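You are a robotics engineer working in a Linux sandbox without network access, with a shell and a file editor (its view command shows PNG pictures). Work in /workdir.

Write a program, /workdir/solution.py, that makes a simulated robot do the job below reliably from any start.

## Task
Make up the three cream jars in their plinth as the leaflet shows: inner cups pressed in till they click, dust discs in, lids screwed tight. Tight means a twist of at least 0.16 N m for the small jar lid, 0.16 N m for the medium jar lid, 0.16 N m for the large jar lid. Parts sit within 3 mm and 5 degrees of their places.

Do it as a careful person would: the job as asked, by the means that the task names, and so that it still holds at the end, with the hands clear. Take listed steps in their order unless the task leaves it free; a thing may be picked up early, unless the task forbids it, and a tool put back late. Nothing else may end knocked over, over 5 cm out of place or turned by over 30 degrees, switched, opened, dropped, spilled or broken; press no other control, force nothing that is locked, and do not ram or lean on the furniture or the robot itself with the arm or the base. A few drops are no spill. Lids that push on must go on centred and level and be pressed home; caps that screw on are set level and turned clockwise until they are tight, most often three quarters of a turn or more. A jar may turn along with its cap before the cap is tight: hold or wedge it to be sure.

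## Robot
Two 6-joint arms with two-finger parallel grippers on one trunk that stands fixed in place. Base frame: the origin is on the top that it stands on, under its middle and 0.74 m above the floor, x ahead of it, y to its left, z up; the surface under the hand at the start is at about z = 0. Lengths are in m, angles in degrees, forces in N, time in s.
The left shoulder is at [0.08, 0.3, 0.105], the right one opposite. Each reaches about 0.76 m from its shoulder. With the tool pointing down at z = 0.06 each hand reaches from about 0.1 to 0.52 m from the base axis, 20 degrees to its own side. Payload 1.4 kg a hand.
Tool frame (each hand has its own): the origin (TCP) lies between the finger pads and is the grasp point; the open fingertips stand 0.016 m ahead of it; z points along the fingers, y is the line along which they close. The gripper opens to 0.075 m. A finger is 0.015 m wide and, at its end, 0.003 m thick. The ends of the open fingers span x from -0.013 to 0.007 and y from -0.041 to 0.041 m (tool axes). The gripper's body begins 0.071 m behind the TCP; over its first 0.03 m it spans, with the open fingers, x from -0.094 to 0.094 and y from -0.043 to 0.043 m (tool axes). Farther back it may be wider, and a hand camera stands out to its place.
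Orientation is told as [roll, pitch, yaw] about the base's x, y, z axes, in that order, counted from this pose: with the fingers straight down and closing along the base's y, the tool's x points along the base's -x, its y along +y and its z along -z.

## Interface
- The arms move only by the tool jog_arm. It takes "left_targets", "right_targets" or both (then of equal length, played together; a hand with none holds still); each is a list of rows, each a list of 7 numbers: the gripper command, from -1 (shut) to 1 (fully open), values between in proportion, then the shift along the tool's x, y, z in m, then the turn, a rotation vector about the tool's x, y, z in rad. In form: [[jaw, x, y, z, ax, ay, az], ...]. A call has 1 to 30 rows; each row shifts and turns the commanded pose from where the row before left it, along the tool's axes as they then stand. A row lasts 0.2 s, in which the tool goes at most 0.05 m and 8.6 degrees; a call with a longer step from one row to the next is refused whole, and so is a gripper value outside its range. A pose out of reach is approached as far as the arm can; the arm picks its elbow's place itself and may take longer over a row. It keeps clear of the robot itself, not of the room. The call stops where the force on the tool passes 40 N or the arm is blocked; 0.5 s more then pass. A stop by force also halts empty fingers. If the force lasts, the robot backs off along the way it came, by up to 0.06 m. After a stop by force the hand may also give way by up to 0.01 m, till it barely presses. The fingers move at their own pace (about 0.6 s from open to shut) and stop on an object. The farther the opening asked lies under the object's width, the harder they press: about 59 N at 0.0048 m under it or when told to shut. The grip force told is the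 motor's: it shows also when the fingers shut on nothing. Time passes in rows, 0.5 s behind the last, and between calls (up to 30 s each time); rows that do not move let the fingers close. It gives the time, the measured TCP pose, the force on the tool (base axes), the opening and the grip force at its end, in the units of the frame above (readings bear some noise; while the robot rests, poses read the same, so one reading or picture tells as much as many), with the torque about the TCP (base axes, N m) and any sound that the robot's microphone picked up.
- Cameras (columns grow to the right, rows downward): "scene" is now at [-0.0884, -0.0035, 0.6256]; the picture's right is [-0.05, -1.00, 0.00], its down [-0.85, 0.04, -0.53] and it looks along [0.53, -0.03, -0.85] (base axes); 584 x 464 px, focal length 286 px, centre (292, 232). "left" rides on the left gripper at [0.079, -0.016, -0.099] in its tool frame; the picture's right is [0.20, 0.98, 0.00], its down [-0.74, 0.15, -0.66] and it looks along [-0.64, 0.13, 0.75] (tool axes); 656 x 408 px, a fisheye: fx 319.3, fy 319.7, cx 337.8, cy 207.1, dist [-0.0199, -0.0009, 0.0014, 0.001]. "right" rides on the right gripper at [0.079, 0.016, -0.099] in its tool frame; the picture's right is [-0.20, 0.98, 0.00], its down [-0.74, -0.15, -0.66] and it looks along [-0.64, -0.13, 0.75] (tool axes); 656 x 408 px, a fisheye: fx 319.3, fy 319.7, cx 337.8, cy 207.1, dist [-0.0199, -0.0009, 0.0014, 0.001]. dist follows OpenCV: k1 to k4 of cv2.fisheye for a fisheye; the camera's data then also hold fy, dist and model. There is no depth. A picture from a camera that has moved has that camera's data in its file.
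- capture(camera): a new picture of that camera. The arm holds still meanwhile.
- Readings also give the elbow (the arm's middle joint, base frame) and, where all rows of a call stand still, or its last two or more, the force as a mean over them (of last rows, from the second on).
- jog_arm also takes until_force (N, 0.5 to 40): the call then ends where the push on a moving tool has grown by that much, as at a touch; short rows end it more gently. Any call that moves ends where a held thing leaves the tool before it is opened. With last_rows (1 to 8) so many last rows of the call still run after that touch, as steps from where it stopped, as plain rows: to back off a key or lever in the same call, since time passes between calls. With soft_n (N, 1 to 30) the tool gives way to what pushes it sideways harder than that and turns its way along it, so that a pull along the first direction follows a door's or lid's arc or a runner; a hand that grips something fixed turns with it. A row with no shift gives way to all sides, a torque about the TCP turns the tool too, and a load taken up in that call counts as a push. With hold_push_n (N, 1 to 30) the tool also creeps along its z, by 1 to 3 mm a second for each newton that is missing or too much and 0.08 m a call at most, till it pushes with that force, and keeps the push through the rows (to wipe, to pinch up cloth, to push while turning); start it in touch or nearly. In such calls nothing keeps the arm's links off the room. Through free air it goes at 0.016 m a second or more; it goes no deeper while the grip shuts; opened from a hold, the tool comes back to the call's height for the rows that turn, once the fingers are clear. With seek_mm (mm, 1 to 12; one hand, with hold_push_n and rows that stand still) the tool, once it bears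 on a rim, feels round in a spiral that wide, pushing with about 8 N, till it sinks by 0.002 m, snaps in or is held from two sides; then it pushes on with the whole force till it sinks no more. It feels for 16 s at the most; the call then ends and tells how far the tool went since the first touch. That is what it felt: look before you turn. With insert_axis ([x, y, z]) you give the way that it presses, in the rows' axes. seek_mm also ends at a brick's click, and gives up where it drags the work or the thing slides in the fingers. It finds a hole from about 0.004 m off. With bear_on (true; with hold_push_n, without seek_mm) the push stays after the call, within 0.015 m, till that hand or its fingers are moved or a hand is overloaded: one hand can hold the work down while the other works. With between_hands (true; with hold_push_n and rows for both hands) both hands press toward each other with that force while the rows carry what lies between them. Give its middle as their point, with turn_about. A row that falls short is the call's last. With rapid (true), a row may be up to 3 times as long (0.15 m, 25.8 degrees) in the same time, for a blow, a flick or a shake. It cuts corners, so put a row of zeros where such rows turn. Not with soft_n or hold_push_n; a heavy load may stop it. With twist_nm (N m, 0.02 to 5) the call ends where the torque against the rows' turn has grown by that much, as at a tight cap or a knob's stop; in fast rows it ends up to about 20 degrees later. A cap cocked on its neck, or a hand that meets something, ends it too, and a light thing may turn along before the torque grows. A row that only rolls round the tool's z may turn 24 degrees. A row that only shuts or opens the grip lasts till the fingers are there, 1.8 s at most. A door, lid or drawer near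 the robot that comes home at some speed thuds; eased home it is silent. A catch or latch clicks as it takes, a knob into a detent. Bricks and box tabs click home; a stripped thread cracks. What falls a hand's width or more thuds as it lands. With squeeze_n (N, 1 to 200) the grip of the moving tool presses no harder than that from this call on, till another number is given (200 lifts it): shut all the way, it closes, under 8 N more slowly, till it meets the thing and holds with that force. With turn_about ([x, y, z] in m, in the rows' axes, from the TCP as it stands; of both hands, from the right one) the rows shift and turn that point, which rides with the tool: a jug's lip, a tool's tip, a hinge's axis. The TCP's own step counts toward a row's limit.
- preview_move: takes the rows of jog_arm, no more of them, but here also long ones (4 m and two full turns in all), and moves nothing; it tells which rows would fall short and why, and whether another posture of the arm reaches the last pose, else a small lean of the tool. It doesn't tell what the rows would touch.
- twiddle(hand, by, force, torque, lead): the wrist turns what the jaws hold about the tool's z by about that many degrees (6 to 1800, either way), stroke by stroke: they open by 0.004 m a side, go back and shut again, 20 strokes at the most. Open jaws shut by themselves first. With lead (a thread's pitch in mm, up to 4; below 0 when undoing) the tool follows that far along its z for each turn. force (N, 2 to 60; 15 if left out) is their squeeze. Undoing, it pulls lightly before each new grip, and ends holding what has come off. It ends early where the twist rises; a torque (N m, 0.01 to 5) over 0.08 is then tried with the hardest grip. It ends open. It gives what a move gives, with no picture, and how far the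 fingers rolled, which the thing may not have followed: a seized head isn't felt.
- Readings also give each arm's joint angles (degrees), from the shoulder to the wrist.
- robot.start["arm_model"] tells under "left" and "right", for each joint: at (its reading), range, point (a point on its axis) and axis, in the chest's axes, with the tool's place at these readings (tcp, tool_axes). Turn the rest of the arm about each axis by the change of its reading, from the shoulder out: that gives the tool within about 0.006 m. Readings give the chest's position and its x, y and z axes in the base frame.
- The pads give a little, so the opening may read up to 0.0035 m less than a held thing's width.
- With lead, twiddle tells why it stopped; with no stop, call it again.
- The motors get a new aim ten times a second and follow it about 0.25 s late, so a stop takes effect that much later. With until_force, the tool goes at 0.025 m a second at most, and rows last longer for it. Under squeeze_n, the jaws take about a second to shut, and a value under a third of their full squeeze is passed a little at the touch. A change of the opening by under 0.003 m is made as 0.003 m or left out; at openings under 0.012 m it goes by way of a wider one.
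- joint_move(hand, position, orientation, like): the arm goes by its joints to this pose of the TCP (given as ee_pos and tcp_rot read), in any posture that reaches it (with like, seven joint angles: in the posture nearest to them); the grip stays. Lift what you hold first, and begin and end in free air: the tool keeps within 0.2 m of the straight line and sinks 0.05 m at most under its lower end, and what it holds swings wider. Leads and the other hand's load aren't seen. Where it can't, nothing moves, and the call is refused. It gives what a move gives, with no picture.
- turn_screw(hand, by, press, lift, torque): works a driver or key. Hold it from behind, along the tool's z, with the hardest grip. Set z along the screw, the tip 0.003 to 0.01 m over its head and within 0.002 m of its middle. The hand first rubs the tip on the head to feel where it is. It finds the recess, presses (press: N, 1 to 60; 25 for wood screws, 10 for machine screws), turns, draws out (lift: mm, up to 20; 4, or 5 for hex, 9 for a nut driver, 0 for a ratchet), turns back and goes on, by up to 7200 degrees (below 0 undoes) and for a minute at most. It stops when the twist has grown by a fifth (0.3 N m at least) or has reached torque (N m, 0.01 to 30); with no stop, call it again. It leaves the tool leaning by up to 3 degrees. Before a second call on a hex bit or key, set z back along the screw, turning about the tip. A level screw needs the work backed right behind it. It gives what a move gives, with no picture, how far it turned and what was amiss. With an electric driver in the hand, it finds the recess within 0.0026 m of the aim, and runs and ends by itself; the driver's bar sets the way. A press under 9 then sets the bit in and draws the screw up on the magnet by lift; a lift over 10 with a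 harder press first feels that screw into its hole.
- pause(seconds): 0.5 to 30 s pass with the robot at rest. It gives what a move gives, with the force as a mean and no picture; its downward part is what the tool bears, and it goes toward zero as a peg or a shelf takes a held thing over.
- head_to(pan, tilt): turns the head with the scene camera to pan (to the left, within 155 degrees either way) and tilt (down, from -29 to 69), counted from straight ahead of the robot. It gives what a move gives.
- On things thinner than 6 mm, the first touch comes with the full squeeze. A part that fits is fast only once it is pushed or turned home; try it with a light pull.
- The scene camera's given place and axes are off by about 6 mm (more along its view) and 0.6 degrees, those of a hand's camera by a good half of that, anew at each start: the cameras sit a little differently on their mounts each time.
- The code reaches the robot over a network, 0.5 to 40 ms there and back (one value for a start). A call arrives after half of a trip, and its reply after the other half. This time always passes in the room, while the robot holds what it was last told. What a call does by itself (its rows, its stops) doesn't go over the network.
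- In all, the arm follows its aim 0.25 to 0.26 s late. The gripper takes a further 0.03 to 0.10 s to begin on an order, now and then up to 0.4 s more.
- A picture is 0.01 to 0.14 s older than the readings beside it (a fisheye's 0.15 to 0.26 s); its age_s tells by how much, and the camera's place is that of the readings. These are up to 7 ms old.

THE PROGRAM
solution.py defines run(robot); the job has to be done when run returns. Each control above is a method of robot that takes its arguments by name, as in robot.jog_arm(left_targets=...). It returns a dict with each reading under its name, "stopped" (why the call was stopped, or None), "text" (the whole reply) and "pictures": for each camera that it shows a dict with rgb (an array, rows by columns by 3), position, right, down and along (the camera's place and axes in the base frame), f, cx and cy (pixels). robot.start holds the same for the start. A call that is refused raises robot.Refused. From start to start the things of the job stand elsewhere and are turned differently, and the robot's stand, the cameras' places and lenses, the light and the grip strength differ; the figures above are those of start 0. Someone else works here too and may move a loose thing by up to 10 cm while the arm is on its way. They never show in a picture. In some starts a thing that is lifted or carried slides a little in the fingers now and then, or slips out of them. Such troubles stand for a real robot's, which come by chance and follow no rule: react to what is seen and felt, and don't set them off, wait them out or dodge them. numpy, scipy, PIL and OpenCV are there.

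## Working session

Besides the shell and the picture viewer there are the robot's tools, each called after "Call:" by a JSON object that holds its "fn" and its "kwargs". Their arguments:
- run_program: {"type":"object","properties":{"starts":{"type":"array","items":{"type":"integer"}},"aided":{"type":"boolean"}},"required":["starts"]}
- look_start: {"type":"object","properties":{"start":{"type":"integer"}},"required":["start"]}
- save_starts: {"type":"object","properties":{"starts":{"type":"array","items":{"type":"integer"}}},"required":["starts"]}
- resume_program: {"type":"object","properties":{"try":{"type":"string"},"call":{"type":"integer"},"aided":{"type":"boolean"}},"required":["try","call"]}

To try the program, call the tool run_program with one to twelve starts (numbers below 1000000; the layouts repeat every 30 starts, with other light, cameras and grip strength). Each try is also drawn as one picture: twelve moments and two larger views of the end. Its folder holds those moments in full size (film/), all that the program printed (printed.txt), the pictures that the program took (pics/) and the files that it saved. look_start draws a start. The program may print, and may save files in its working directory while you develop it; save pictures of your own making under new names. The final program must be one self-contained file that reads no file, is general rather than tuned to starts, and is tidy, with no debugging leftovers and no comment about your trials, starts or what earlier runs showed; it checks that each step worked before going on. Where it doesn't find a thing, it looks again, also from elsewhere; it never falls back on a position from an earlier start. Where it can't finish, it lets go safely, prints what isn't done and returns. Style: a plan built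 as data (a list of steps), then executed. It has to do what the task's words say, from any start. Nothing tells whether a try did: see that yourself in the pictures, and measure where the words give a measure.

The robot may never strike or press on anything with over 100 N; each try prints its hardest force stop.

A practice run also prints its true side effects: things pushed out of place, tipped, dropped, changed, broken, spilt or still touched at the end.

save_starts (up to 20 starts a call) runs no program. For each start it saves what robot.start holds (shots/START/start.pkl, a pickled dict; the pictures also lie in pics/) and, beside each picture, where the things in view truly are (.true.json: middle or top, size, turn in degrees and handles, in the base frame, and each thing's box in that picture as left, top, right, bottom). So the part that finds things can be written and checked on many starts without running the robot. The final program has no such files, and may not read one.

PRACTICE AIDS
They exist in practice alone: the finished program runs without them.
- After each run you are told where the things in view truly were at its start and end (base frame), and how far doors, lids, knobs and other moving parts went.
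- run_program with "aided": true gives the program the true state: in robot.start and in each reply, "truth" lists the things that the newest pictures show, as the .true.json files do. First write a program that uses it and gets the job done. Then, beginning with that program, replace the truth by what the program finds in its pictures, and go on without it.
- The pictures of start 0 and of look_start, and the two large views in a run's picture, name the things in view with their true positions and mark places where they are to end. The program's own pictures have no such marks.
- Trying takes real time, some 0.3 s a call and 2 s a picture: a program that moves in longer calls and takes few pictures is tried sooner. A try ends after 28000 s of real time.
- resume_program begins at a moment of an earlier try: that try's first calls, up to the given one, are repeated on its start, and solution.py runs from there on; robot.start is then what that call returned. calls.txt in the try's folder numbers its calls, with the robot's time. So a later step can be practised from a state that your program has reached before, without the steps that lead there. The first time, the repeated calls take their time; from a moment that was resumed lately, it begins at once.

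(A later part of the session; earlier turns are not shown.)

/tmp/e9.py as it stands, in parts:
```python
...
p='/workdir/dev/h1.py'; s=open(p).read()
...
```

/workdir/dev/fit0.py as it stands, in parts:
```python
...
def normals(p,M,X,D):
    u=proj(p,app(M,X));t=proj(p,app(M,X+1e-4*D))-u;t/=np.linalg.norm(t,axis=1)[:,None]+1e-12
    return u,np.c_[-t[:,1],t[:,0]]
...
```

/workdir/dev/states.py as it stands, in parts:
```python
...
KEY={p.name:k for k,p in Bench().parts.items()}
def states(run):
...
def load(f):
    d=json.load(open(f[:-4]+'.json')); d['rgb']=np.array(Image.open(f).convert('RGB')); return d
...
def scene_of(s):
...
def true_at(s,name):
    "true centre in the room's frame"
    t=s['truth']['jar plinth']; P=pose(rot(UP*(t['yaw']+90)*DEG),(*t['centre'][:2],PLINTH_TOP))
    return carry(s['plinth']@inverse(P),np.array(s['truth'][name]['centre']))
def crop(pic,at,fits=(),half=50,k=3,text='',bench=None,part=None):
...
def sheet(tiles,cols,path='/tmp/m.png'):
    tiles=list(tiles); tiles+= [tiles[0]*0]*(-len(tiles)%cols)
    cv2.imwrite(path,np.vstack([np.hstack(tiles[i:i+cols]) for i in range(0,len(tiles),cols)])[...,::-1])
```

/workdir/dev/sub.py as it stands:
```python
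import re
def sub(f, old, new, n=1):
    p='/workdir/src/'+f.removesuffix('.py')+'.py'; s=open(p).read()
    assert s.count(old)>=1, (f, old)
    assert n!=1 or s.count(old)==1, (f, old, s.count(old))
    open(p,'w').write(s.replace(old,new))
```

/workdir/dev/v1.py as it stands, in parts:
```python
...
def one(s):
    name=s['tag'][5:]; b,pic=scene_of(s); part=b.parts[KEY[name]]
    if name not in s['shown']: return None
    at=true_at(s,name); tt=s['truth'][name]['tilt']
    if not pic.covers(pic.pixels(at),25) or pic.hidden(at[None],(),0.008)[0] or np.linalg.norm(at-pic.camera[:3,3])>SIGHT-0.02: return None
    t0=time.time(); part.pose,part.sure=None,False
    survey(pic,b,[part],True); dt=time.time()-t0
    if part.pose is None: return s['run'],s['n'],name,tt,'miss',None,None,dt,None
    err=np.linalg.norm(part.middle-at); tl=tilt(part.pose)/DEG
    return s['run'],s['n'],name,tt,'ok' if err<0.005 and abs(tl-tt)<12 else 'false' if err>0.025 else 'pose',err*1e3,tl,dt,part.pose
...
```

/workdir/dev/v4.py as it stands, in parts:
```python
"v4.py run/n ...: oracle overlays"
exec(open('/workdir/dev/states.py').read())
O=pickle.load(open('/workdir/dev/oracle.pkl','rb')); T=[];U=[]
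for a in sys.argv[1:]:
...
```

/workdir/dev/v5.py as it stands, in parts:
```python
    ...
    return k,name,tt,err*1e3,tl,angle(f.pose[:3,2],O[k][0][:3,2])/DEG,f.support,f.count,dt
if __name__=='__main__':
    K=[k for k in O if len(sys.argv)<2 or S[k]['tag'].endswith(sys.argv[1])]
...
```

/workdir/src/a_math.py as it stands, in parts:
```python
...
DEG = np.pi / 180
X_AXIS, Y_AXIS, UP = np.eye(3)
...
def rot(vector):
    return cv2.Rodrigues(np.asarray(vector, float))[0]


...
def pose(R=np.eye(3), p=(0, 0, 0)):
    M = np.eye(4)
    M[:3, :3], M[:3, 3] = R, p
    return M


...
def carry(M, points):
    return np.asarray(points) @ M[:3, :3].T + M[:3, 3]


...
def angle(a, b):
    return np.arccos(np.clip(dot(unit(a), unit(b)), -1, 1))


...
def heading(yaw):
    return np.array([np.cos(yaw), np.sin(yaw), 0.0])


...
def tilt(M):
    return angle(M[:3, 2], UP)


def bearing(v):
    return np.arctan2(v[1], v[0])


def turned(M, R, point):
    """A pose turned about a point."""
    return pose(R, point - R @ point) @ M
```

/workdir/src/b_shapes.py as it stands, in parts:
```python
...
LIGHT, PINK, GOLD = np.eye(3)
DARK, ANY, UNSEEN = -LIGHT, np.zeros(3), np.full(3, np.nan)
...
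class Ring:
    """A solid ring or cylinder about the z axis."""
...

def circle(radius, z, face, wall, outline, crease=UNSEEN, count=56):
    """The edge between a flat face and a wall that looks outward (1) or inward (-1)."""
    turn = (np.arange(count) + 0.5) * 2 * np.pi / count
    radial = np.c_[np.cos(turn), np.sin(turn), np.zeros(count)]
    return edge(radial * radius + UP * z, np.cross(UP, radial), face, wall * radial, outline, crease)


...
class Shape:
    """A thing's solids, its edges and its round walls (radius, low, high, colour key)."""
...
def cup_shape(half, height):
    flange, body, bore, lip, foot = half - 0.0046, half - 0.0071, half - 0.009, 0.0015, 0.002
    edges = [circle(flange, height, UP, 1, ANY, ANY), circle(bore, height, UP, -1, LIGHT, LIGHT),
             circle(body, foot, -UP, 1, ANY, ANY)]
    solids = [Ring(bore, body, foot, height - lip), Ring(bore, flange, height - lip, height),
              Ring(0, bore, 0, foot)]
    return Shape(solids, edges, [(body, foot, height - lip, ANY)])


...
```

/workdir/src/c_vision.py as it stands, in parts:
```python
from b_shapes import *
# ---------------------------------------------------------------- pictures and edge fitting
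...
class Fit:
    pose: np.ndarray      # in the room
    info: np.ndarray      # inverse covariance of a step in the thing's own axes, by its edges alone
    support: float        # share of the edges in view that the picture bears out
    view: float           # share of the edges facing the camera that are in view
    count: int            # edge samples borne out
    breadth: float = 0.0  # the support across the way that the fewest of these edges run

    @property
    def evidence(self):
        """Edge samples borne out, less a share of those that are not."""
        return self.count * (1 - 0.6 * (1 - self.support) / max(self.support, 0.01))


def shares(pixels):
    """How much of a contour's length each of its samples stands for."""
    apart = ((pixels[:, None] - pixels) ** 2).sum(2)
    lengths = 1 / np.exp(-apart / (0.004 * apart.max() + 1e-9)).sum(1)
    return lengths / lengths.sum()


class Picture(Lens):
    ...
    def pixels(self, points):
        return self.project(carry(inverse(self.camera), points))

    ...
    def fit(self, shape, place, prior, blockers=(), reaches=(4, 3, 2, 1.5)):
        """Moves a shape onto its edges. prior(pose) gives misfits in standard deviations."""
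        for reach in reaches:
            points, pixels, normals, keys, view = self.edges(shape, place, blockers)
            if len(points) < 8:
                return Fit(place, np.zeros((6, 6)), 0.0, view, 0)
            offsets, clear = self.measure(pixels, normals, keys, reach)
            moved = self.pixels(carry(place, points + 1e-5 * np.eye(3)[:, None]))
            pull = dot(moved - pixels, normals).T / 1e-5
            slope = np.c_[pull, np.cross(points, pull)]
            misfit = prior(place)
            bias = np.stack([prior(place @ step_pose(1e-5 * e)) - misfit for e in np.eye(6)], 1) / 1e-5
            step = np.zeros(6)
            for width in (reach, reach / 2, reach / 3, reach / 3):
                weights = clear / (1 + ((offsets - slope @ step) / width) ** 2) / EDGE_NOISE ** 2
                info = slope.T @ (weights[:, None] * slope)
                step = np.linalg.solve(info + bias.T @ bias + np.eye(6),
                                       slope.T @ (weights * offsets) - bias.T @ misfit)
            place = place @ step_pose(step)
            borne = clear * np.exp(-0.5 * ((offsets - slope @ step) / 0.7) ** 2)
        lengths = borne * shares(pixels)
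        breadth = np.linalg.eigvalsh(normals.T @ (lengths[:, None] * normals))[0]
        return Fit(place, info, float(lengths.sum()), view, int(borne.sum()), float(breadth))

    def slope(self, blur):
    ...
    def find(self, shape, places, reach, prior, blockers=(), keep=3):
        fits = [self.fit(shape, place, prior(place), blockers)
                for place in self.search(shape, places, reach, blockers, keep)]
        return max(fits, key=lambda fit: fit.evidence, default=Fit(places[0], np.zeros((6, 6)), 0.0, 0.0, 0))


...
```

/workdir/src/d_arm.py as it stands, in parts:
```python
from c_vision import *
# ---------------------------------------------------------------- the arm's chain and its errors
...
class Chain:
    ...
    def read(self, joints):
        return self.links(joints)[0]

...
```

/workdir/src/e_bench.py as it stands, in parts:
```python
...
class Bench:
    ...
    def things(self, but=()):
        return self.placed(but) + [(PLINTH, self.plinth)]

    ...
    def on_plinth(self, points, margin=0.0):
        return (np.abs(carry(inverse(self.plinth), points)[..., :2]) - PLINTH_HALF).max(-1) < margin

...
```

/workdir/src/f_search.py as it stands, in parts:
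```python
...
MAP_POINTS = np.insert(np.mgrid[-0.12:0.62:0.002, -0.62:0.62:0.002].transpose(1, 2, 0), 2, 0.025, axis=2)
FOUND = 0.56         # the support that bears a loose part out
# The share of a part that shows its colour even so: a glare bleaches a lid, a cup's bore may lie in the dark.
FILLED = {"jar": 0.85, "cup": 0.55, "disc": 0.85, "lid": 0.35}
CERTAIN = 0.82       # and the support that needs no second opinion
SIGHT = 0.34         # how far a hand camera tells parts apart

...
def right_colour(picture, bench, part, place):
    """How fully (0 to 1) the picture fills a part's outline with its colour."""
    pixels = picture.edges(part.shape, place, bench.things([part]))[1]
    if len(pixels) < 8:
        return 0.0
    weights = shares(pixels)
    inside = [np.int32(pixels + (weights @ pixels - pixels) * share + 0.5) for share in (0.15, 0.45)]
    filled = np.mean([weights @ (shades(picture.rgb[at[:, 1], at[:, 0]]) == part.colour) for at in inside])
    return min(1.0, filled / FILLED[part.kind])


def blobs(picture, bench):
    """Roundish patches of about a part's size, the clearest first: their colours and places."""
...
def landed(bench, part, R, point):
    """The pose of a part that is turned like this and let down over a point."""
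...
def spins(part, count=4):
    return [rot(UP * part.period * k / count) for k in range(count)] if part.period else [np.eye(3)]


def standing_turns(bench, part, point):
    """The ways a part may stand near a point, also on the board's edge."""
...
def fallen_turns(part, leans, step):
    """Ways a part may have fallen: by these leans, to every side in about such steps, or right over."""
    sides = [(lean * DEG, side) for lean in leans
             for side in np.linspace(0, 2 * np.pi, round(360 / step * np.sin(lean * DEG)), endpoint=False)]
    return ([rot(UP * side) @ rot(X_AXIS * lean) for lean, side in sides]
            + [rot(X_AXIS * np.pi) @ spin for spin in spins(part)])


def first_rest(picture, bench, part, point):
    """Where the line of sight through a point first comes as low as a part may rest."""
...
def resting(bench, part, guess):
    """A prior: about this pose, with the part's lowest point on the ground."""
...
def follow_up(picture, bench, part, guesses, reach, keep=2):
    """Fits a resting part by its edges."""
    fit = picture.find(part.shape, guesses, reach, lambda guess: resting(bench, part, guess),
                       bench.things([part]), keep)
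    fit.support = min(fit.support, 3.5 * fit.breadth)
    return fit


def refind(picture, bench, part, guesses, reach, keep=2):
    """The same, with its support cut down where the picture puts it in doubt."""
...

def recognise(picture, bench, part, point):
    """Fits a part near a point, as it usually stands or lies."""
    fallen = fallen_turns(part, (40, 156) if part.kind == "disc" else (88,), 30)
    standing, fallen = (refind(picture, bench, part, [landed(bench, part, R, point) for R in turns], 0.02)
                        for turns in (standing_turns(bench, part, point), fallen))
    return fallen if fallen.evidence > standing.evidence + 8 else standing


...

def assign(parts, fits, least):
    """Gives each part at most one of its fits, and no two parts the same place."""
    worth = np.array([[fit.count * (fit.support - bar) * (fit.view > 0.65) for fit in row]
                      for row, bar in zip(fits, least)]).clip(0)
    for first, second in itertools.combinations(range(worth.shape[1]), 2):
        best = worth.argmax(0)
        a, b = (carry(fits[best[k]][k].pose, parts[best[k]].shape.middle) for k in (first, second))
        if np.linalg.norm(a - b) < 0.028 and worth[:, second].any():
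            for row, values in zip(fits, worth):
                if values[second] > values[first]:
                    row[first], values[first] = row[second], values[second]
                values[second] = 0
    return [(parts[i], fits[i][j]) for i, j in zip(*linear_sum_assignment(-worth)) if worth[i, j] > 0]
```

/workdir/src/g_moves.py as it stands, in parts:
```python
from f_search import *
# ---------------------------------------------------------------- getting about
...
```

View /tmp/m.png

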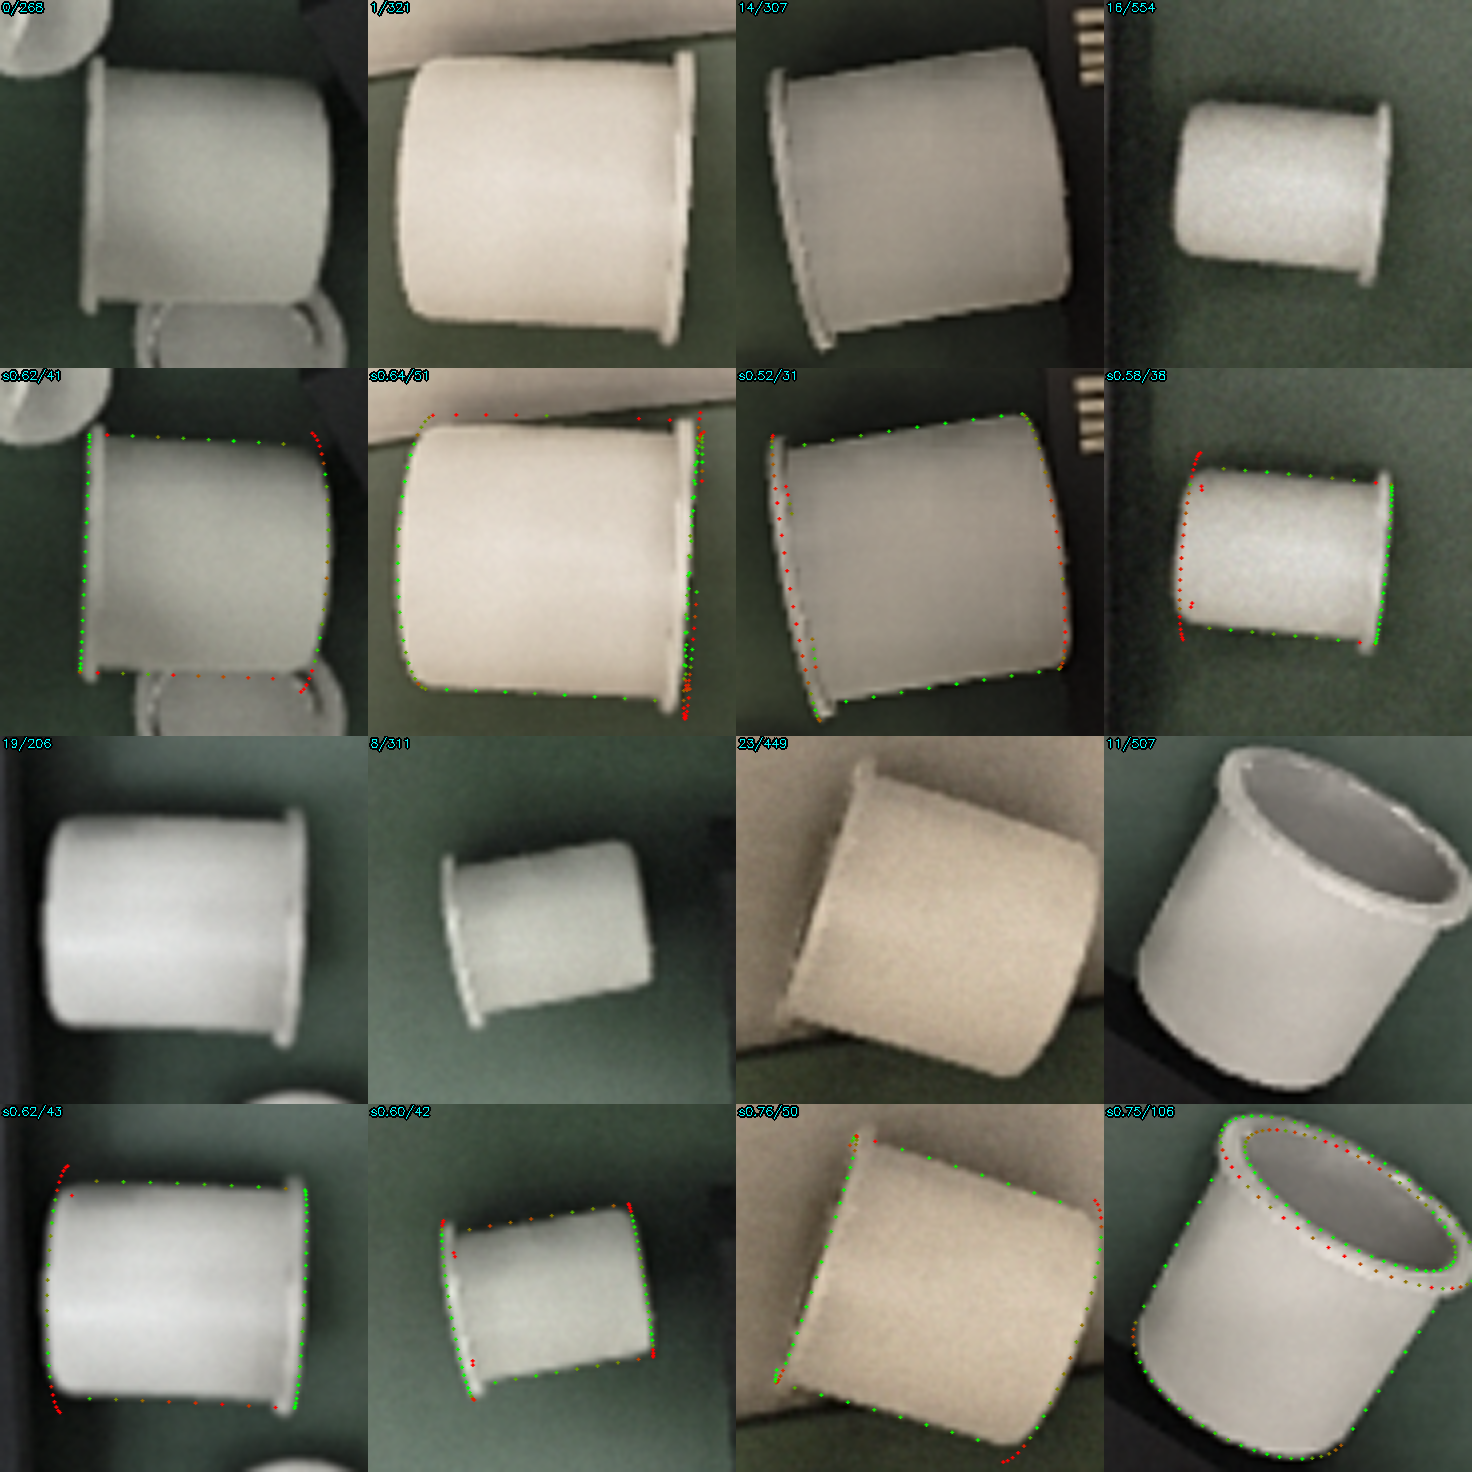

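```bash
cd /workdir && python3 - <<'E'
exec(open('/workdir/dev/sub.py').read())
sub('b_shapes','''def circle(radius, z, face, wall, outline, crease=UNSEEN, count=56):''','''def circle(radius, z, face, wall, outline, crease=UNSEEN, fillet=0.0, count=56):''')
sub('b_shapes','''face, wall * radial, outline, crease)''','''face, wall * radial, outline, crease, fillet)''')
E
cat > dev/v6.py <<'E'
"variants of the cup's shape on the dropped cups"
exec(open('/workdir/dev/states.py').read())
from multiprocessing import Pool
O=pickle.load(open('/workdir/dev/oracle.pkl','rb'))
S={(s['run'],s['n']):s for r in sorted({r[0] for r in O}) for s in states(r)}
def shape(half,height,fil,under,body=0.0071,lip=0.0015,flange=0.0046):
    flange, body, bore, foot = half - flange, half - body, half - 0.009, 0.002
    edges = [circle(flange, height, UP, 1, ANY, ANY), circle(bore, height, UP, -1, LIGHT, LIGHT)]
    edges+= [circle(body-fil, fil, -UP, 1, ANY, ANY, fil) if fil else circle(body,foot,-UP,1,ANY,ANY)]
    if under: edges+=[circle(flange,height-lip,-UP,1,ANY,ANY)]
    solids = [Ring(bore, body-0.0003, foot, height - lip), Ring(bore, flange, height - lip, height), Ring(0, bore, 0.0003, foot)]
    return Shape(solids, edges, [(body, foot, height - lip, ANY)])
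V=eval(sys.argv[1])
def one(k):
    s=S[k]; name=s['tag'][5:]; b,pic=scene_of(s); p=b.parts[KEY[name]]; at=true_at(s,name); tt=s['truth'][name]['tilt']; out=[]
    g=O[k][0]; a=bearing(g[:3,2])
    for v in V:
        sh=shape(p.half,p.height,*v)
        G=[pose(rot(UP*(a+d*DEG+e))@rot(Y_AXIS*tt*DEG),at)@pose(p=-p.shape.middle) for d in (-6,0,6) for e in (0,np.pi)]
        f=pic.find(sh,G,0.003,lambda g:resting(b,p,g),b.things([p]),6)
        out.append((f.support,f.count,np.linalg.norm(carry(f.pose,p.shape.middle)-at)*1e3,(carry(f.pose,p.shape.middle)-at)[2]*1e3,abs(tilt(f.pose)/DEG-tt)))
    return tt,out
if __name__=='__main__':
    with Pool(2) as P: R=P.map(one,[k for k in O if S[k]['tag'].endswith('cup')],4)
    np.set_printoptions(precision=2)
    for i,v in enumerate(V): print(v,'up',np.mean([o[i] for t,o in R if t<20],0),'side',np.mean([o[i] for t,o in R if 80<t<95],0),np.percentile([o[i][0] for t,o in R if 80<t<95],10).round(2))
E
time python3 dev/v6.py "[(0,0),(0.002,0),(0.002,1),(0.0012,1),(0.003,1),(0.002,1,0.0071,0.002),(0.002,1,0.0075),(0.002,1,0.0071,0.0015,0.0042)]"
```

```text
(0, 0) up [  0.9  122.52   1.61   0.14   0.64] side [ 0.7  75.27  2.67  1.76  3.3 ] 0.63
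(0.002, 0) up [  0.9  122.84   1.63   0.1    0.71] side [ 0.8  81.15  1.75 -0.04  1.17] 0.72
(0.002, 1) up [  0.88 137.56   1.69  -0.16   0.56] side [ 0.75 92.46  1.87 -0.09  1.74] 0.69
(0.0012, 1) up [  0.88 136.76   1.79  -0.31   0.78] side [ 0.72 90.15  2.23 -0.57  1.82] 0.66
(0.003, 1) up [  0.88 138.28   1.6    0.02   0.34] side [ 0.77 93.98  1.69  0.63  1.49] 0.71
(0.002, 1, 0.0071, 0.002) up [  0.87 135.12   1.7   -0.18   0.57] side [ 0.76 96.12  1.72  0.02  1.32] 0.7
(0.002, 1, 0.0075) up [  0.87 136.8    1.54   0.27   0.41] side [ 0.68 90.23  2.06  0.94  1.68] 0.62
(0.002, 1, 0.0071, 0.0015, 0.0042) up [  0.83 130.24   3.06  -2.36   0.39] side [ 0.74 92.06  2.   -0.48  1.74] 0.68
real	0m29.520s
user	0m55.232s
sys	0m0.743s
```

```bash
cd /workdir && python3 - <<'E'
exec(open('/workdir/dev/sub.py').read())
sub('b_shapes','''half - 0.009, 0.0015, 0.002
''','''half - 0.009, 0.0015, 0.0025
''')
sub('b_shapes','''             circle(body, foot, -UP, 1, ANY, ANY)]
    solids = [Ring(bore, body, foot, height - lip), Ring(bore, flange, height - lip, height),
              Ring(0, bore, 0, foot)]''','''             circle(body - foot, foot, -UP, 1, ANY, ANY, fillet=foot)]
    solids = [Ring(bore, body, foot, height - lip), Ring(bore, flange, height - lip, height),
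              Ring(0, body - foot, 0, foot)]''')
sub('f_search','''FOUND = 0.56         # the support that bears a loose part out
''','''# The support that bears a loose part out. A lid's wall mirrors what is round it, and so hardly shows.
FOUND = {"jar": 0.56, "cup": 0.56, "disc": 0.56, "lid": 0.48}
''')
sub('f_search','''CERTAIN = 0.82       # and the support that needs no second opinion
''','')
s=open('/workdir/src/f_search.py').read()
a=s.index('def recognise(');b=s.index('def assign(')
s=s[:a]+'''def likeliest(standing, *fallen):
    """The best of some fits, with the benefit of the doubt for the first."""
    return max(standing, *fallen, key=lambda fit: fit.count * fit.support + 5 * (fit is standing))


def recognise(picture, bench, part, point):
    """Fits a part near a point, as it usually stands or lies."""
    fallen = fallen_turns(part, (40, 156) if part.kind == "disc" else (88,), 30)
    return likeliest(*(refind(picture, bench, part, [landed(bench, part, R, point) for R in turns], 0.02)
                       for turns in (standing_turns(bench, part, point), fallen)))


def scrutinise(picture, bench, part, point):
    """Fits a part near a point, however it lies."""
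    point, fits = first_rest(picture, bench, part, point), []
    nudges = [turned(np.eye(4), rot(heading(side * DEG) * lean * DEG) @ spin, part.shape.middle)
              for lean, sides in ((0, [0]), (12, range(0, 360, 60))) for side in sides for spin in spins(part)]
    for turns in [standing_turns(bench, part, point), *(fallen_turns(part, leans, 20) for leans in FALLS)]:
        rough = follow_up(picture, bench, part, [landed(bench, part, R, point) for R in turns], 0.02, 4).pose
        fits.append(refind(picture, bench, part, [rough @ nudge for nudge in nudges], 0.006, 3))
    return likeliest(*fits)


def in_view(picture, bench, part, place):
    return (np.linalg.norm(place[:3, 3] - picture.camera[:3, 3]) < SIGHT - 0.03
            and picture.edges(part.shape, place, bench.things([part]))[4] > 0.8)


def survey(picture, bench, loose, wanted=None):
    """Brings the loose parts in a hand camera's picture up to date, and gives those that it shows.

    The wanted part is sought with more care, and on the plinth too."""
    shown, hints = [], [(part.colour, part.trace) for part in loose if part.trace is not None]
    for part in loose:
        if part.pose is not None and in_view(picture, bench, part, part.pose):
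            fit = refind(picture, bench, part, [part.pose], 0.01) if part.sure else None
            if fit and fit.support > FOUND[part.kind]:
                part.pose = fit.pose
                shown.append(part)
            else:
                hints.append((part.colour, part.middle))
                part.pose, part.sure = None, False
    if any(part.pose is None for part in loose):
        patches = hints + [(colour, point) for colour, point in blobs(picture, bench)
                           if np.linalg.norm(point - picture.camera[:3, 3]) < SIGHT]
        beside = [(colour, point) for colour, point in patches if not bench.on_plinth(point, -0.004)]
        found = seek(picture, bench, [part for part in loose if not part.sure], beside, recognise, 3)
        if wanted in found:
            wanted.pose = scrutinise(picture, bench, wanted, wanted.middle).pose
        elif wanted and wanted.pose is None:
            found += seek(picture, bench, [wanted], patches, scrutinise, 6)
        for part in found:
            part.sure = True
        shown += found
    return shown


def seek(picture, bench, sought, patches, method, spare, lenience=0.0):
    """Matches parts with the patches of a picture that no other part accounts for; gives those matched."""
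    known = [part for part in bench.parts.values() if part.pose is not None and part not in sought and not part.home]
    kept, matches = {part: part.pose for part in sought}, []
    for part in sought:
        part.pose = None
    for colour in {part.colour for part in sought if kept[part] is None}:
        parts, points = [part for part in sought if part.colour == colour], []
        for shade, point in patches:
            if (shade == colour and all(np.linalg.norm(point - other.middle) > other.half + 0.008 for other in known)
                    and all(np.linalg.norm(point[:2] - other[:2]) > 0.012 for other in points)):
                points.append(point)
        fits = [[method(picture, bench, part, point) for point in points[:len(parts) + spare]] for part in parts]
        matches += assign(parts, fits, [FOUND[part.kind] - lenience + 0.1 * (kept[part] is not None) for part in parts])
    for part in sought:
        part.pose = kept[part]
    for part, fit in matches:
        part.pose = fit.pose
    return [part for part, _ in matches]


'''+s[b:]
s=s.replace('''SIGHT = 0.34 ''','''FALLS = ((20, 42, 64), (86, 106), (132, 156))      # leans of a fallen part, in groups that are searched together
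SIGHT = 0.34 ''')
open('/workdir/src/f_search.py','w').write(s)
E
sed -i 's/survey(pic,b,\[part\],True)/survey(pic,b,[part],part)/' dev/v1.py && time python3 dev/v1.py
```

```text
('cup', 'lean') {'ok': 10, 'pose': 2}
('cup', 'side') {'ok': 51, 'pose': 6, 'miss': 1}
('cup', 'up') {'ok': 25}
('disc', 'down') {'ok': 18, 'pose': 3, 'false': 1}
('disc', 'lean') {'ok': 14, 'pose': 1}
('disc', 'up') {'ok': 64}
('jar', 'lean') {'ok': 3}
('jar', 'side') {'ok': 9}
('jar', 'up') {'ok': 14}
('lid', 'down') {'ok': 31, 'pose': 1, 'miss': 3}
('lid', 'lean') {'ok': 5}
('lid', 'side') {'ok': 10, 'pose': 1}
('lid', 'up') {'ok': 47}
1 lcup t87 p64,m,o; 1 scup t67 o,p122,o; 11 slid t162 p161,o,o; 14 ldisc t177 o,p3; 14 mcup t86 o,o,p92; 14 sdisc t149 p31,o,o; 16 ldisc t159 o,p49,o; 16 mdisc t155 f,o,o; 19 scup t85 p105,o,o; 19 lcup t101 p83,o,o; 22 slid t90 o,p90; 23 lcup t87 p63,p143,o; 23 ldisc t52 o,o,p67; 4 lcup t36 o,o,p22; 8 slid t166 m,m,m
total Counter({'ok': 301, 'pose': 14, 'miss': 4, 'false': 1}) time 1.99
real	5m22.982s
user	10m19.115s
sys	0m8.228s
```

```bash
cd /workdir && cat > dev/v7.py <<'E'
"v7.py run/n ...: the candidate fits of scrutinise"
exec(open('/workdir/dev/states.py').read())
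import f_search
T=[]
for a in sys.argv[1:]:
    r,n=a.split('/'); r='029_start'+r; s={s['n']:s for s in states(r)}[int(n)]; b,pic=scene_of(s); name=s['tag'][5:]; p=b.parts[KEY[name]]; at=true_at(s,name)
    got=[]; old=f_search.likeliest
    f_search.likeliest=lambda *f:(got.extend(f),old(*f))[1]
    best=f_search.scrutinise(pic,b,p,at); f_search.likeliest=old
    print(a,name,s['truth'][name]['tilt'],' | '.join(f"{'*'*(f is best)}t{tilt(f.pose)/DEG:.0f} e{np.linalg.norm(carry(f.pose,p.shape.middle)-at)*1e3:.0f} s{f.support:.2f}/{f.count}" for f in got))
    T.append(crop(pic,at,[(p.shape,best.pose)],58,2,a,b,p))
sheet(T,6)
E
python3 - <<'E'
import pickle
R=pickle.load(open('/tmp/v1.pkl','rb'))
open('/tmp/l.txt','w').write(' '.join(f"{r[0][9:]}/{r[1]}" for r in R if r[4]!='ok'))
print([(f"{r[0][9:]}/{r[1]}",r[4],r[5] and round(r[5])) for r in R if r[4]!='ok'])
E
python3 dev/v7.py $(cat /tmp/l.txt)
```

```text
[('1/318', 'pose', 6), ('1/321', 'miss', None), ('1/369', 'pose', 2), ('11/302', 'pose', 6), ('14/340', 'pose', 3), ('14/417', 'pose', 5), ('14/501', 'pose', 1), ('16/341', 'pose', 6), ('16/458', 'false', 53), ('19/142', 'pose', 1), ('19/175', 'pose', 4), ('22/377', 'pose', 5), ('23/449', 'pose', 4), ('23/452', 'pose', 9), ('23/525', 'pose', 3), ('4/357', 'pose', 4), ('8/493', 'miss', None), ('8/496', 'miss', None), ('8/499', 'miss', None)]
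1/318 large inner cup 87 t13 e7 s0.10/20 | t66 e6 s0.30/25 | t108 e9 s0.30/26 | *t128 e10 s0.48/36
1/321 large inner cup 87 t38 e10 s0.16/29 | *t82 e4 s0.75/57 | t117 e10 s0.53/37 | t114 e10 s0.52/35
1/369 small inner cup 67 *t9 e44 s0.00/64 | t175 e49 s0.00/49 | t97 e44 s0.00/37 | t158 e33 s0.00/47
11/302 small jar lid 162 t24 e6 s0.93/72 | t16 e5 s0.93/71 | t161 e6 s0.80/122 | *t151 e6 s0.82/132
14/340 large dust disc 177 *t3 e3 s0.74/60 | t175 e4 s0.61/70 | t175 e4 s0.61/70 | t175 e4 s0.61/70
14/417 medium inner cup 86 t19 e15 s0.13/23 | t60 e13 s0.27/23 | *t92 e5 s0.74/52 | t124 e14 s0.44/31
14/501 small dust disc 149 t32 e2 s0.66/61 | t32 e2 s0.66/61 | t157 e2 s0.58/72 | *t149 e2 s0.72/90
16/341 large dust disc 159 t21 e4 s0.77/68 | t159 e2 s0.79/112 | t159 e2 s0.79/112 | *t159 e1 s0.80/114
16/458 medium dust disc 155 *t20 e46 s0.29/34 | t69 e56 s0.00/34 | t113 e47 s0.00/25 | t163 e53 s0.31/47
19/142 small inner cup 85 t22 e12 s0.20/28 | t65 e14 s0.39/36 | *t105 e1 s0.60/32 | t176 e23 s0.19/26
19/175 large inner cup 101 t8 e8 s0.19/30 | t66 e5 s0.45/34 | *t83 e4 s0.75/63 | t127 e29 s0.46/34
22/377 small jar lid 90 t21 e2 s0.24/31 | t53 e7 s0.54/45 | *t90 e5 s0.88/83 | t127 e8 s0.50/61
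23/449 large inner cup 87 t16 e9 s0.09/20 | *t66 e2 s0.52/56 | t98 e6 s0.65/38 | t113 e9 s0.49/38
23/452 large inner cup 87 t8 e6 s0.07/17 | *t88 e2 s0.64/40 | t92 e5 s0.27/26 | t143 e9 s0.45/37
23/525 large dust disc 52 t25 e16 s0.08/13 | *t67 e3 s0.76/45 | t110 e1 s0.47/51 | t123 e3 s0.30/47
4/357 large inner cup 36 *t39 e2 s0.93/104 | t42 e3 s0.92/110 | t162 e7 s0.47/43 | t154 e1 s0.54/51
8/493 small jar lid 166 t16 e4 s0.65/59 | t41 e9 s0.70/57 | *t160 e4 s0.60/92 | t164 e2 s0.53/90
8/496 small jar lid 166 t19 e3 s0.81/66 | t19 e4 s0.82/61 | *t164 e3 s0.66/107 | t160 e4 s0.68/103
8/499 small jar lid 166 t19 e5 s0.55/49 | t19 e5 s0.56/50 | t157 e5 s0.57/90 | *t157 e5 s0.58/93
```

View /tmp/m.png

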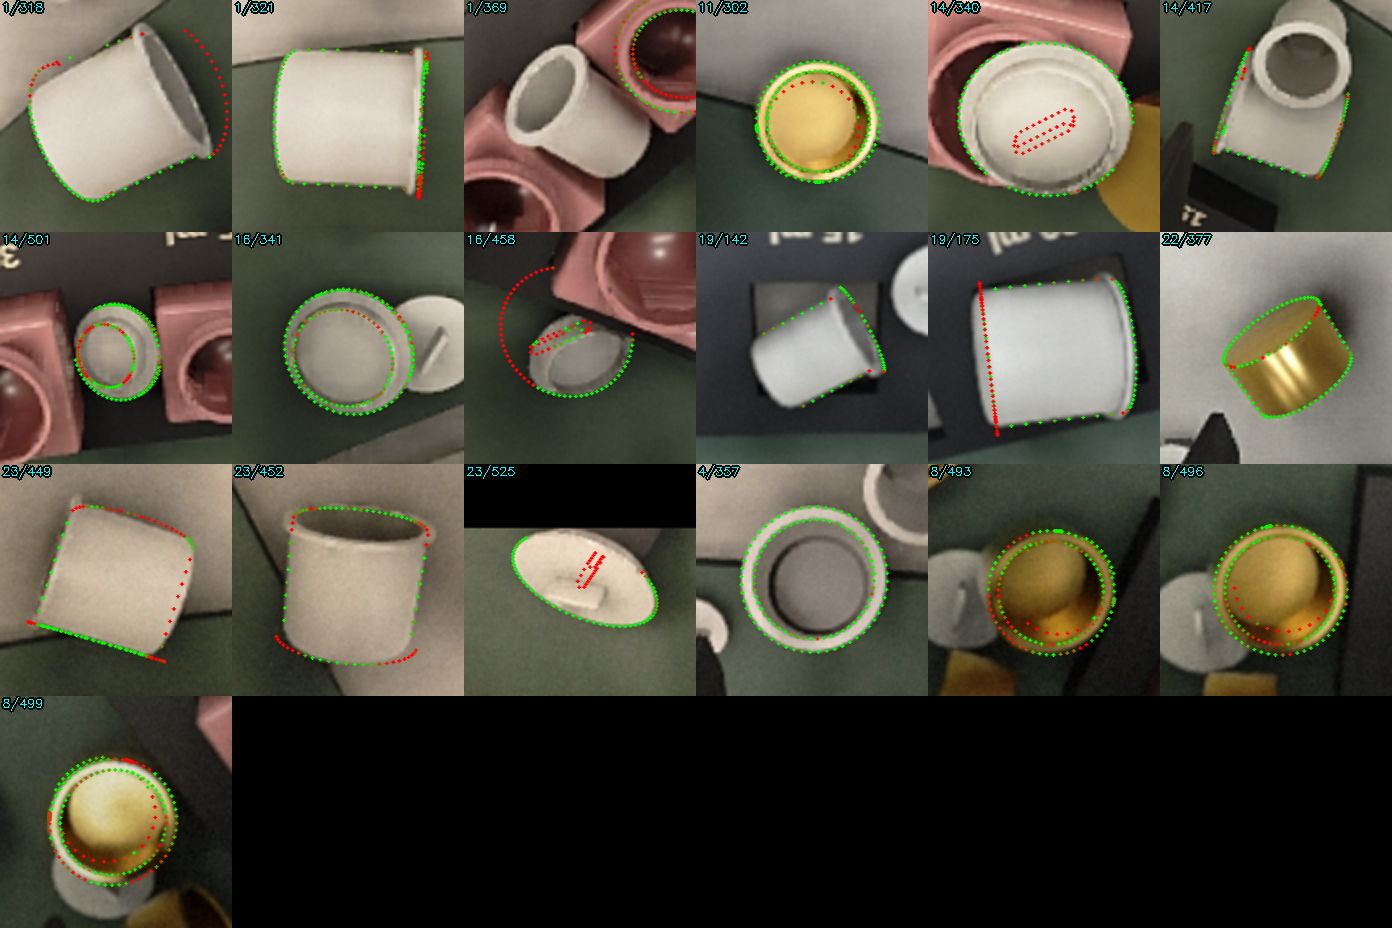

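```bash
cd /workdir && python3 - <<'E'
exec(open('/workdir/dev/sub.py').read())
sub('c_vision','''    breadth: float = 0.0  # the support across the way that the fewest of these edges run
''','''    breadth: float = 0.0  # the support across the way that the fewest of these edges run
    length: float = 0.0   # of the edges borne out, for the thing's size in the picture
''')
sub('c_vision','''def shares(pixels):
    """How much of a contour's length each of its samples stands for."""
    apart = ((pixels[:, None] - pixels) ** 2).sum(2)
    lengths = 1 / np.exp(-apart / (0.004 * apart.max() + 1e-9)).sum(1)
    return lengths / lengths.sum()
''','''def stretches(pixels):
    """The stretch of a contour that each of its samples stands for, in widths of the whole."""
    apart = ((pixels[:, None] - pixels) ** 2).sum(2)
    return 0.112 / np.exp(-apart / (0.004 * apart.max() + 1e-9)).sum(1)
''')
sub('c_vision','''        lengths = borne * shares(pixels)
        breadth = np.linalg.eigvalsh(normals.T @ (lengths[:, None] * normals))[0]
        return Fit(place, info, float(lengths.sum()), view, int(borne.sum()), float(breadth))
''','''        lengths = stretches(pixels)
        shares = borne * lengths / lengths.sum()
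        breadth = np.linalg.eigvalsh(normals.T @ (shares[:, None] * normals))[0]
        return Fit(place, info, shares.sum(), view, int(borne.sum()), breadth, borne @ lengths)
''')
sub('f_search','''    weights = shares(pixels)
''','''    weights = stretches(pixels) / stretches(pixels).sum()
''')
sub('f_search','fit.count * fit.support + 5 * (fit is standing))','fit.length * fit.support + 0.2 * (fit is standing))')
sub('f_search','''FALLS = ((20, 42, 64), (86, 106), (132, 156))      # leans of a fallen part, in groups that are searched together
''','''# The leans of a fallen part, in groups that are searched together, and the step from side to side.
FALLS = (((20, 42, 64), 20), ((87,), 10), ((106, 132, 156), 20))
''')
sub('f_search','''    point, fits = first_rest(picture, bench, part, point), []
''','''    fits = []
''')
sub('f_search','''*(fallen_turns(part, leans, 20) for leans in FALLS)]:
        rough = follow_up(picture, bench, part, [landed(bench, part, R, point) for R in turns], 0.02, 4).pose
        fits.append(refind(picture, bench, part, [rough @ nudge for nudge in nudges], 0.006, 3))
''','''*(fallen_turns(part, *fall) for fall in FALLS)]:
        rough = follow_up(picture, bench, part, [landed(bench, part, R, point) for R in turns], 0.02, 5).pose
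        fits.append(refind(picture, bench, part, [rough @ nudge for nudge in nudges], 0.006, 3))
    if part.pose is not None:
        fits.append(refind(picture, bench, part, [part.pose], 0.003))
''')
sub('f_search','''            found += seek(picture, bench, [wanted], patches, scrutinise, 6)
''','''            patches = [(colour, spot) for colour, point in patches if colour == wanted.colour
                       for spot in (point, first_rest(picture, bench, wanted, point))]
            found += seek(picture, bench, [wanted], patches, scrutinise, 7)
''')
sub('f_search','''    return ([rot(UP * side) @ rot(X_AXIS * lean) for lean, side in sides]
            + [rot(X_AXIS * np.pi) @ spin for spin in spins(part)])''','''    return ([rot(UP * side) @ rot(X_AXIS * lean) for lean, side in sides]
            + [rot(X_AXIS * np.pi) @ spin for spin in spins(part) if max(leans) > 87])''')
E
grep -n "shares" src/*.py; time python3 dev/v1.py
```

```text
src/c_vision.py:142:        shares = borne * lengths / lengths.sum()
src/c_vision.py:143:        breadth = np.linalg.eigvalsh(normals.T @ (shares[:, None] * normals))[0]
src/c_vision.py:144:        return Fit(place, info, shares.sum(), view, int(borne.sum()), breadth, borne @ lengths)
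('cup', 'lean') {'ok': 10, 'pose': 2}
('cup', 'side') {'ok': 56, 'miss': 1, 'pose': 1}
('cup', 'up') {'ok': 23, 'pose': 2}
('disc', 'down') {'ok': 17, 'pose': 5}
('disc', 'lean') {'ok': 15}
('disc', 'up') {'ok': 64}
('jar', 'lean') {'ok': 3}
('jar', 'side') {'ok': 9}
('jar', 'up') {'ok': 14}
('lid', 'down') {'ok': 25, 'pose': 7, 'miss': 3}
('lid', 'lean') {'ok': 5}
('lid', 'side') {'ok': 10, 'pose': 1}
('lid', 'up') {'ok': 47}
0 llid t180 o,o,p2; 0 ldisc t159 o,p20,o; 1 lcup t87 o,m,o; 1 scup t67 o,p122,o; 11 slid t162 p161,o,o; 14 ldisc t177 o,p3; 14 mcup t86 o,o,p92; 14 sdisc t149 p31,o,o; 16 ldisc t159 o,p21,o; 22 mlid t180 o,o,p1; 22 slid t90 o,p90; 23 mdisc t142 p31,o,o; 23 llid t180 o,p2; 23 slid t180 o,p140,o; 4 lcup t36 o,o,p22; 8 llid t171 p11,o,p8; 8 slid t166 m,m,m; 8 mcup t2 p58,p60
total Counter({'ok': 298, 'pose': 18, 'miss': 4}) time 2.60
real	7m1.491s
user	13m14.332s
sys	0m8.936s
```

```bash
cd /workdir && cat > dev/v8.py <<'E'
"dumps the candidates of scrutinise for every case"
exec(open('/workdir/dev/states.py').read())
from multiprocessing import Pool
import f_search
O=pickle.load(open('/workdir/dev/oracle.pkl','rb'))
S={(s['run'],s['n']):s for r in sorted({r[0] for r in O}) for s in states(r)}
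got=[]; old=f_search.likeliest
f_search.likeliest=lambda *f:(got.extend(f),old(*f))[1]
def one(k):
    s=S[k]; name=s['tag'][5:]; b,pic=scene_of(s); p=b.parts[KEY[name]]; at=true_at(s,name); tt=s['truth'][name]['tilt']
    got.clear(); p.pose=None; f_search.scrutinise(pic,b,p,at+(0.003,-0.003,0))
    return k,name,tt,[(f.length,f.support,f.count,tilt(f.pose)/DEG,np.linalg.norm(carry(f.pose,p.shape.middle)-at)*1e3,angle(f.pose[:3,2],O[k][0][:3,2])/DEG) for f in got]
if __name__=='__main__':
    with Pool(2) as P: pickle.dump(P.map(one,list(O),4),open('/tmp/v8.pkl','wb'))
E
time python3 dev/v8.py; cat > /tmp/t.py <<'E'
import pickle,numpy as np
R=pickle.load(open('/tmp/v8.pkl','rb'))
good=lambda c,tt:c[4]<6.5 and abs(c[3]-tt)<15
print('no good candidate',[(k[0][9:],k[1],n,tt) for k,n,tt,C in R if not any(good(c,tt) for c in C)])
for name,f in {'L-k':lambda c,k:c[0]*(1-k*(1-c[1])/max(c[1],.01)),'L*s^k':lambda c,k:c[0]*c[1]**(2*k),'c*s^k':lambda c,k:c[2]/20*c[1]**(2*k),'sqrt':lambda c,k:(c[0]*c[2]/20)**.5*c[1]**(2*k)}.items():
  for k in (0.1,0.2,0.3,0.4,0.5):
    out=[]
    for bonus in (0,0.1,0.2,0.35):
        bad=[(k_,n,tt) for k_,n,tt,C in R if any(good(c,tt) for c in C) and not good(max(C,key=lambda c:f(c,k)+bonus*(c is C[0])),tt)]
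        out.append('%d(%d up)'%(len(bad),sum(t<20 for _,_,t in bad)))
    print(name,k,out)
E
python3 /tmp/t.py
```

```text
no good candidate [('22', 340, 'large jar lid', 172), ('23', 419, 'small jar lid', 180), ('8', 372, 'large jar lid', 171), ('8', 375, 'large jar lid', 171)]
L-k 0.1 ['2(0 up)', '3(0 up)', '4(0 up)', '9(0 up)']
L-k 0.2 ['2(0 up)', '4(0 up)', '5(0 up)', '9(0 up)']
L-k 0.3 ['2(0 up)', '4(0 up)', '7(0 up)', '8(0 up)']
L-k 0.4 ['6(0 up)', '6(0 up)', '8(0 up)', '9(0 up)']
L-k 0.5 ['6(0 up)', '6(0 up)', '9(0 up)', '12(0 up)']
L*s^k 0.1 ['2(0 up)', '3(0 up)', '4(0 up)', '8(0 up)']
L*s^k 0.2 ['2(0 up)', '5(0 up)', '6(0 up)', '9(0 up)']
L*s^k 0.3 ['4(0 up)', '4(0 up)', '7(0 up)', '11(0 up)']
L*s^k 0.4 ['5(0 up)', '5(0 up)', '8(0 up)', '11(0 up)']
L*s^k 0.5 ['6(0 up)', '6(0 up)', '9(0 up)', '12(0 up)']
c*s^k 0.1 ['10(9 up)', '6(5 up)', '1(0 up)', '3(0 up)']
c*s^k 0.2 ['0(0 up)', '0(0 up)', '0(0 up)', '1(0 up)']
c*s^k 0.3 ['0(0 up)', '1(0 up)', '1(0 up)', '1(0 up)']
c*s^k 0.4 ['0(0 up)', '1(0 up)', '1(0 up)', '1(0 up)']
c*s^k 0.5 ['1(0 up)', '1(0 up)', '1(0 up)', '1(0 up)']
sqrt 0.1 ['1(0 up)', '1(0 up)', '1(0 up)', '1(0 up)']
sqrt 0.2 ['1(0 up)', '1(0 up)', '1(0 up)', '1(0 up)']
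sqrt 0.3 ['1(0 up)', '1(0 up)', '1(0 up)', '1(0 up)']
sqrt 0.4 ['1(0 up)', '1(0 up)', '1(0 up)', '4(0 up)']
sqrt 0.5 ['1(0 up)', '1(0 up)', '2(0 up)', '5(0 up)']
real	1m50.589s
user	3m28.083s
sys	0m2.463s
```

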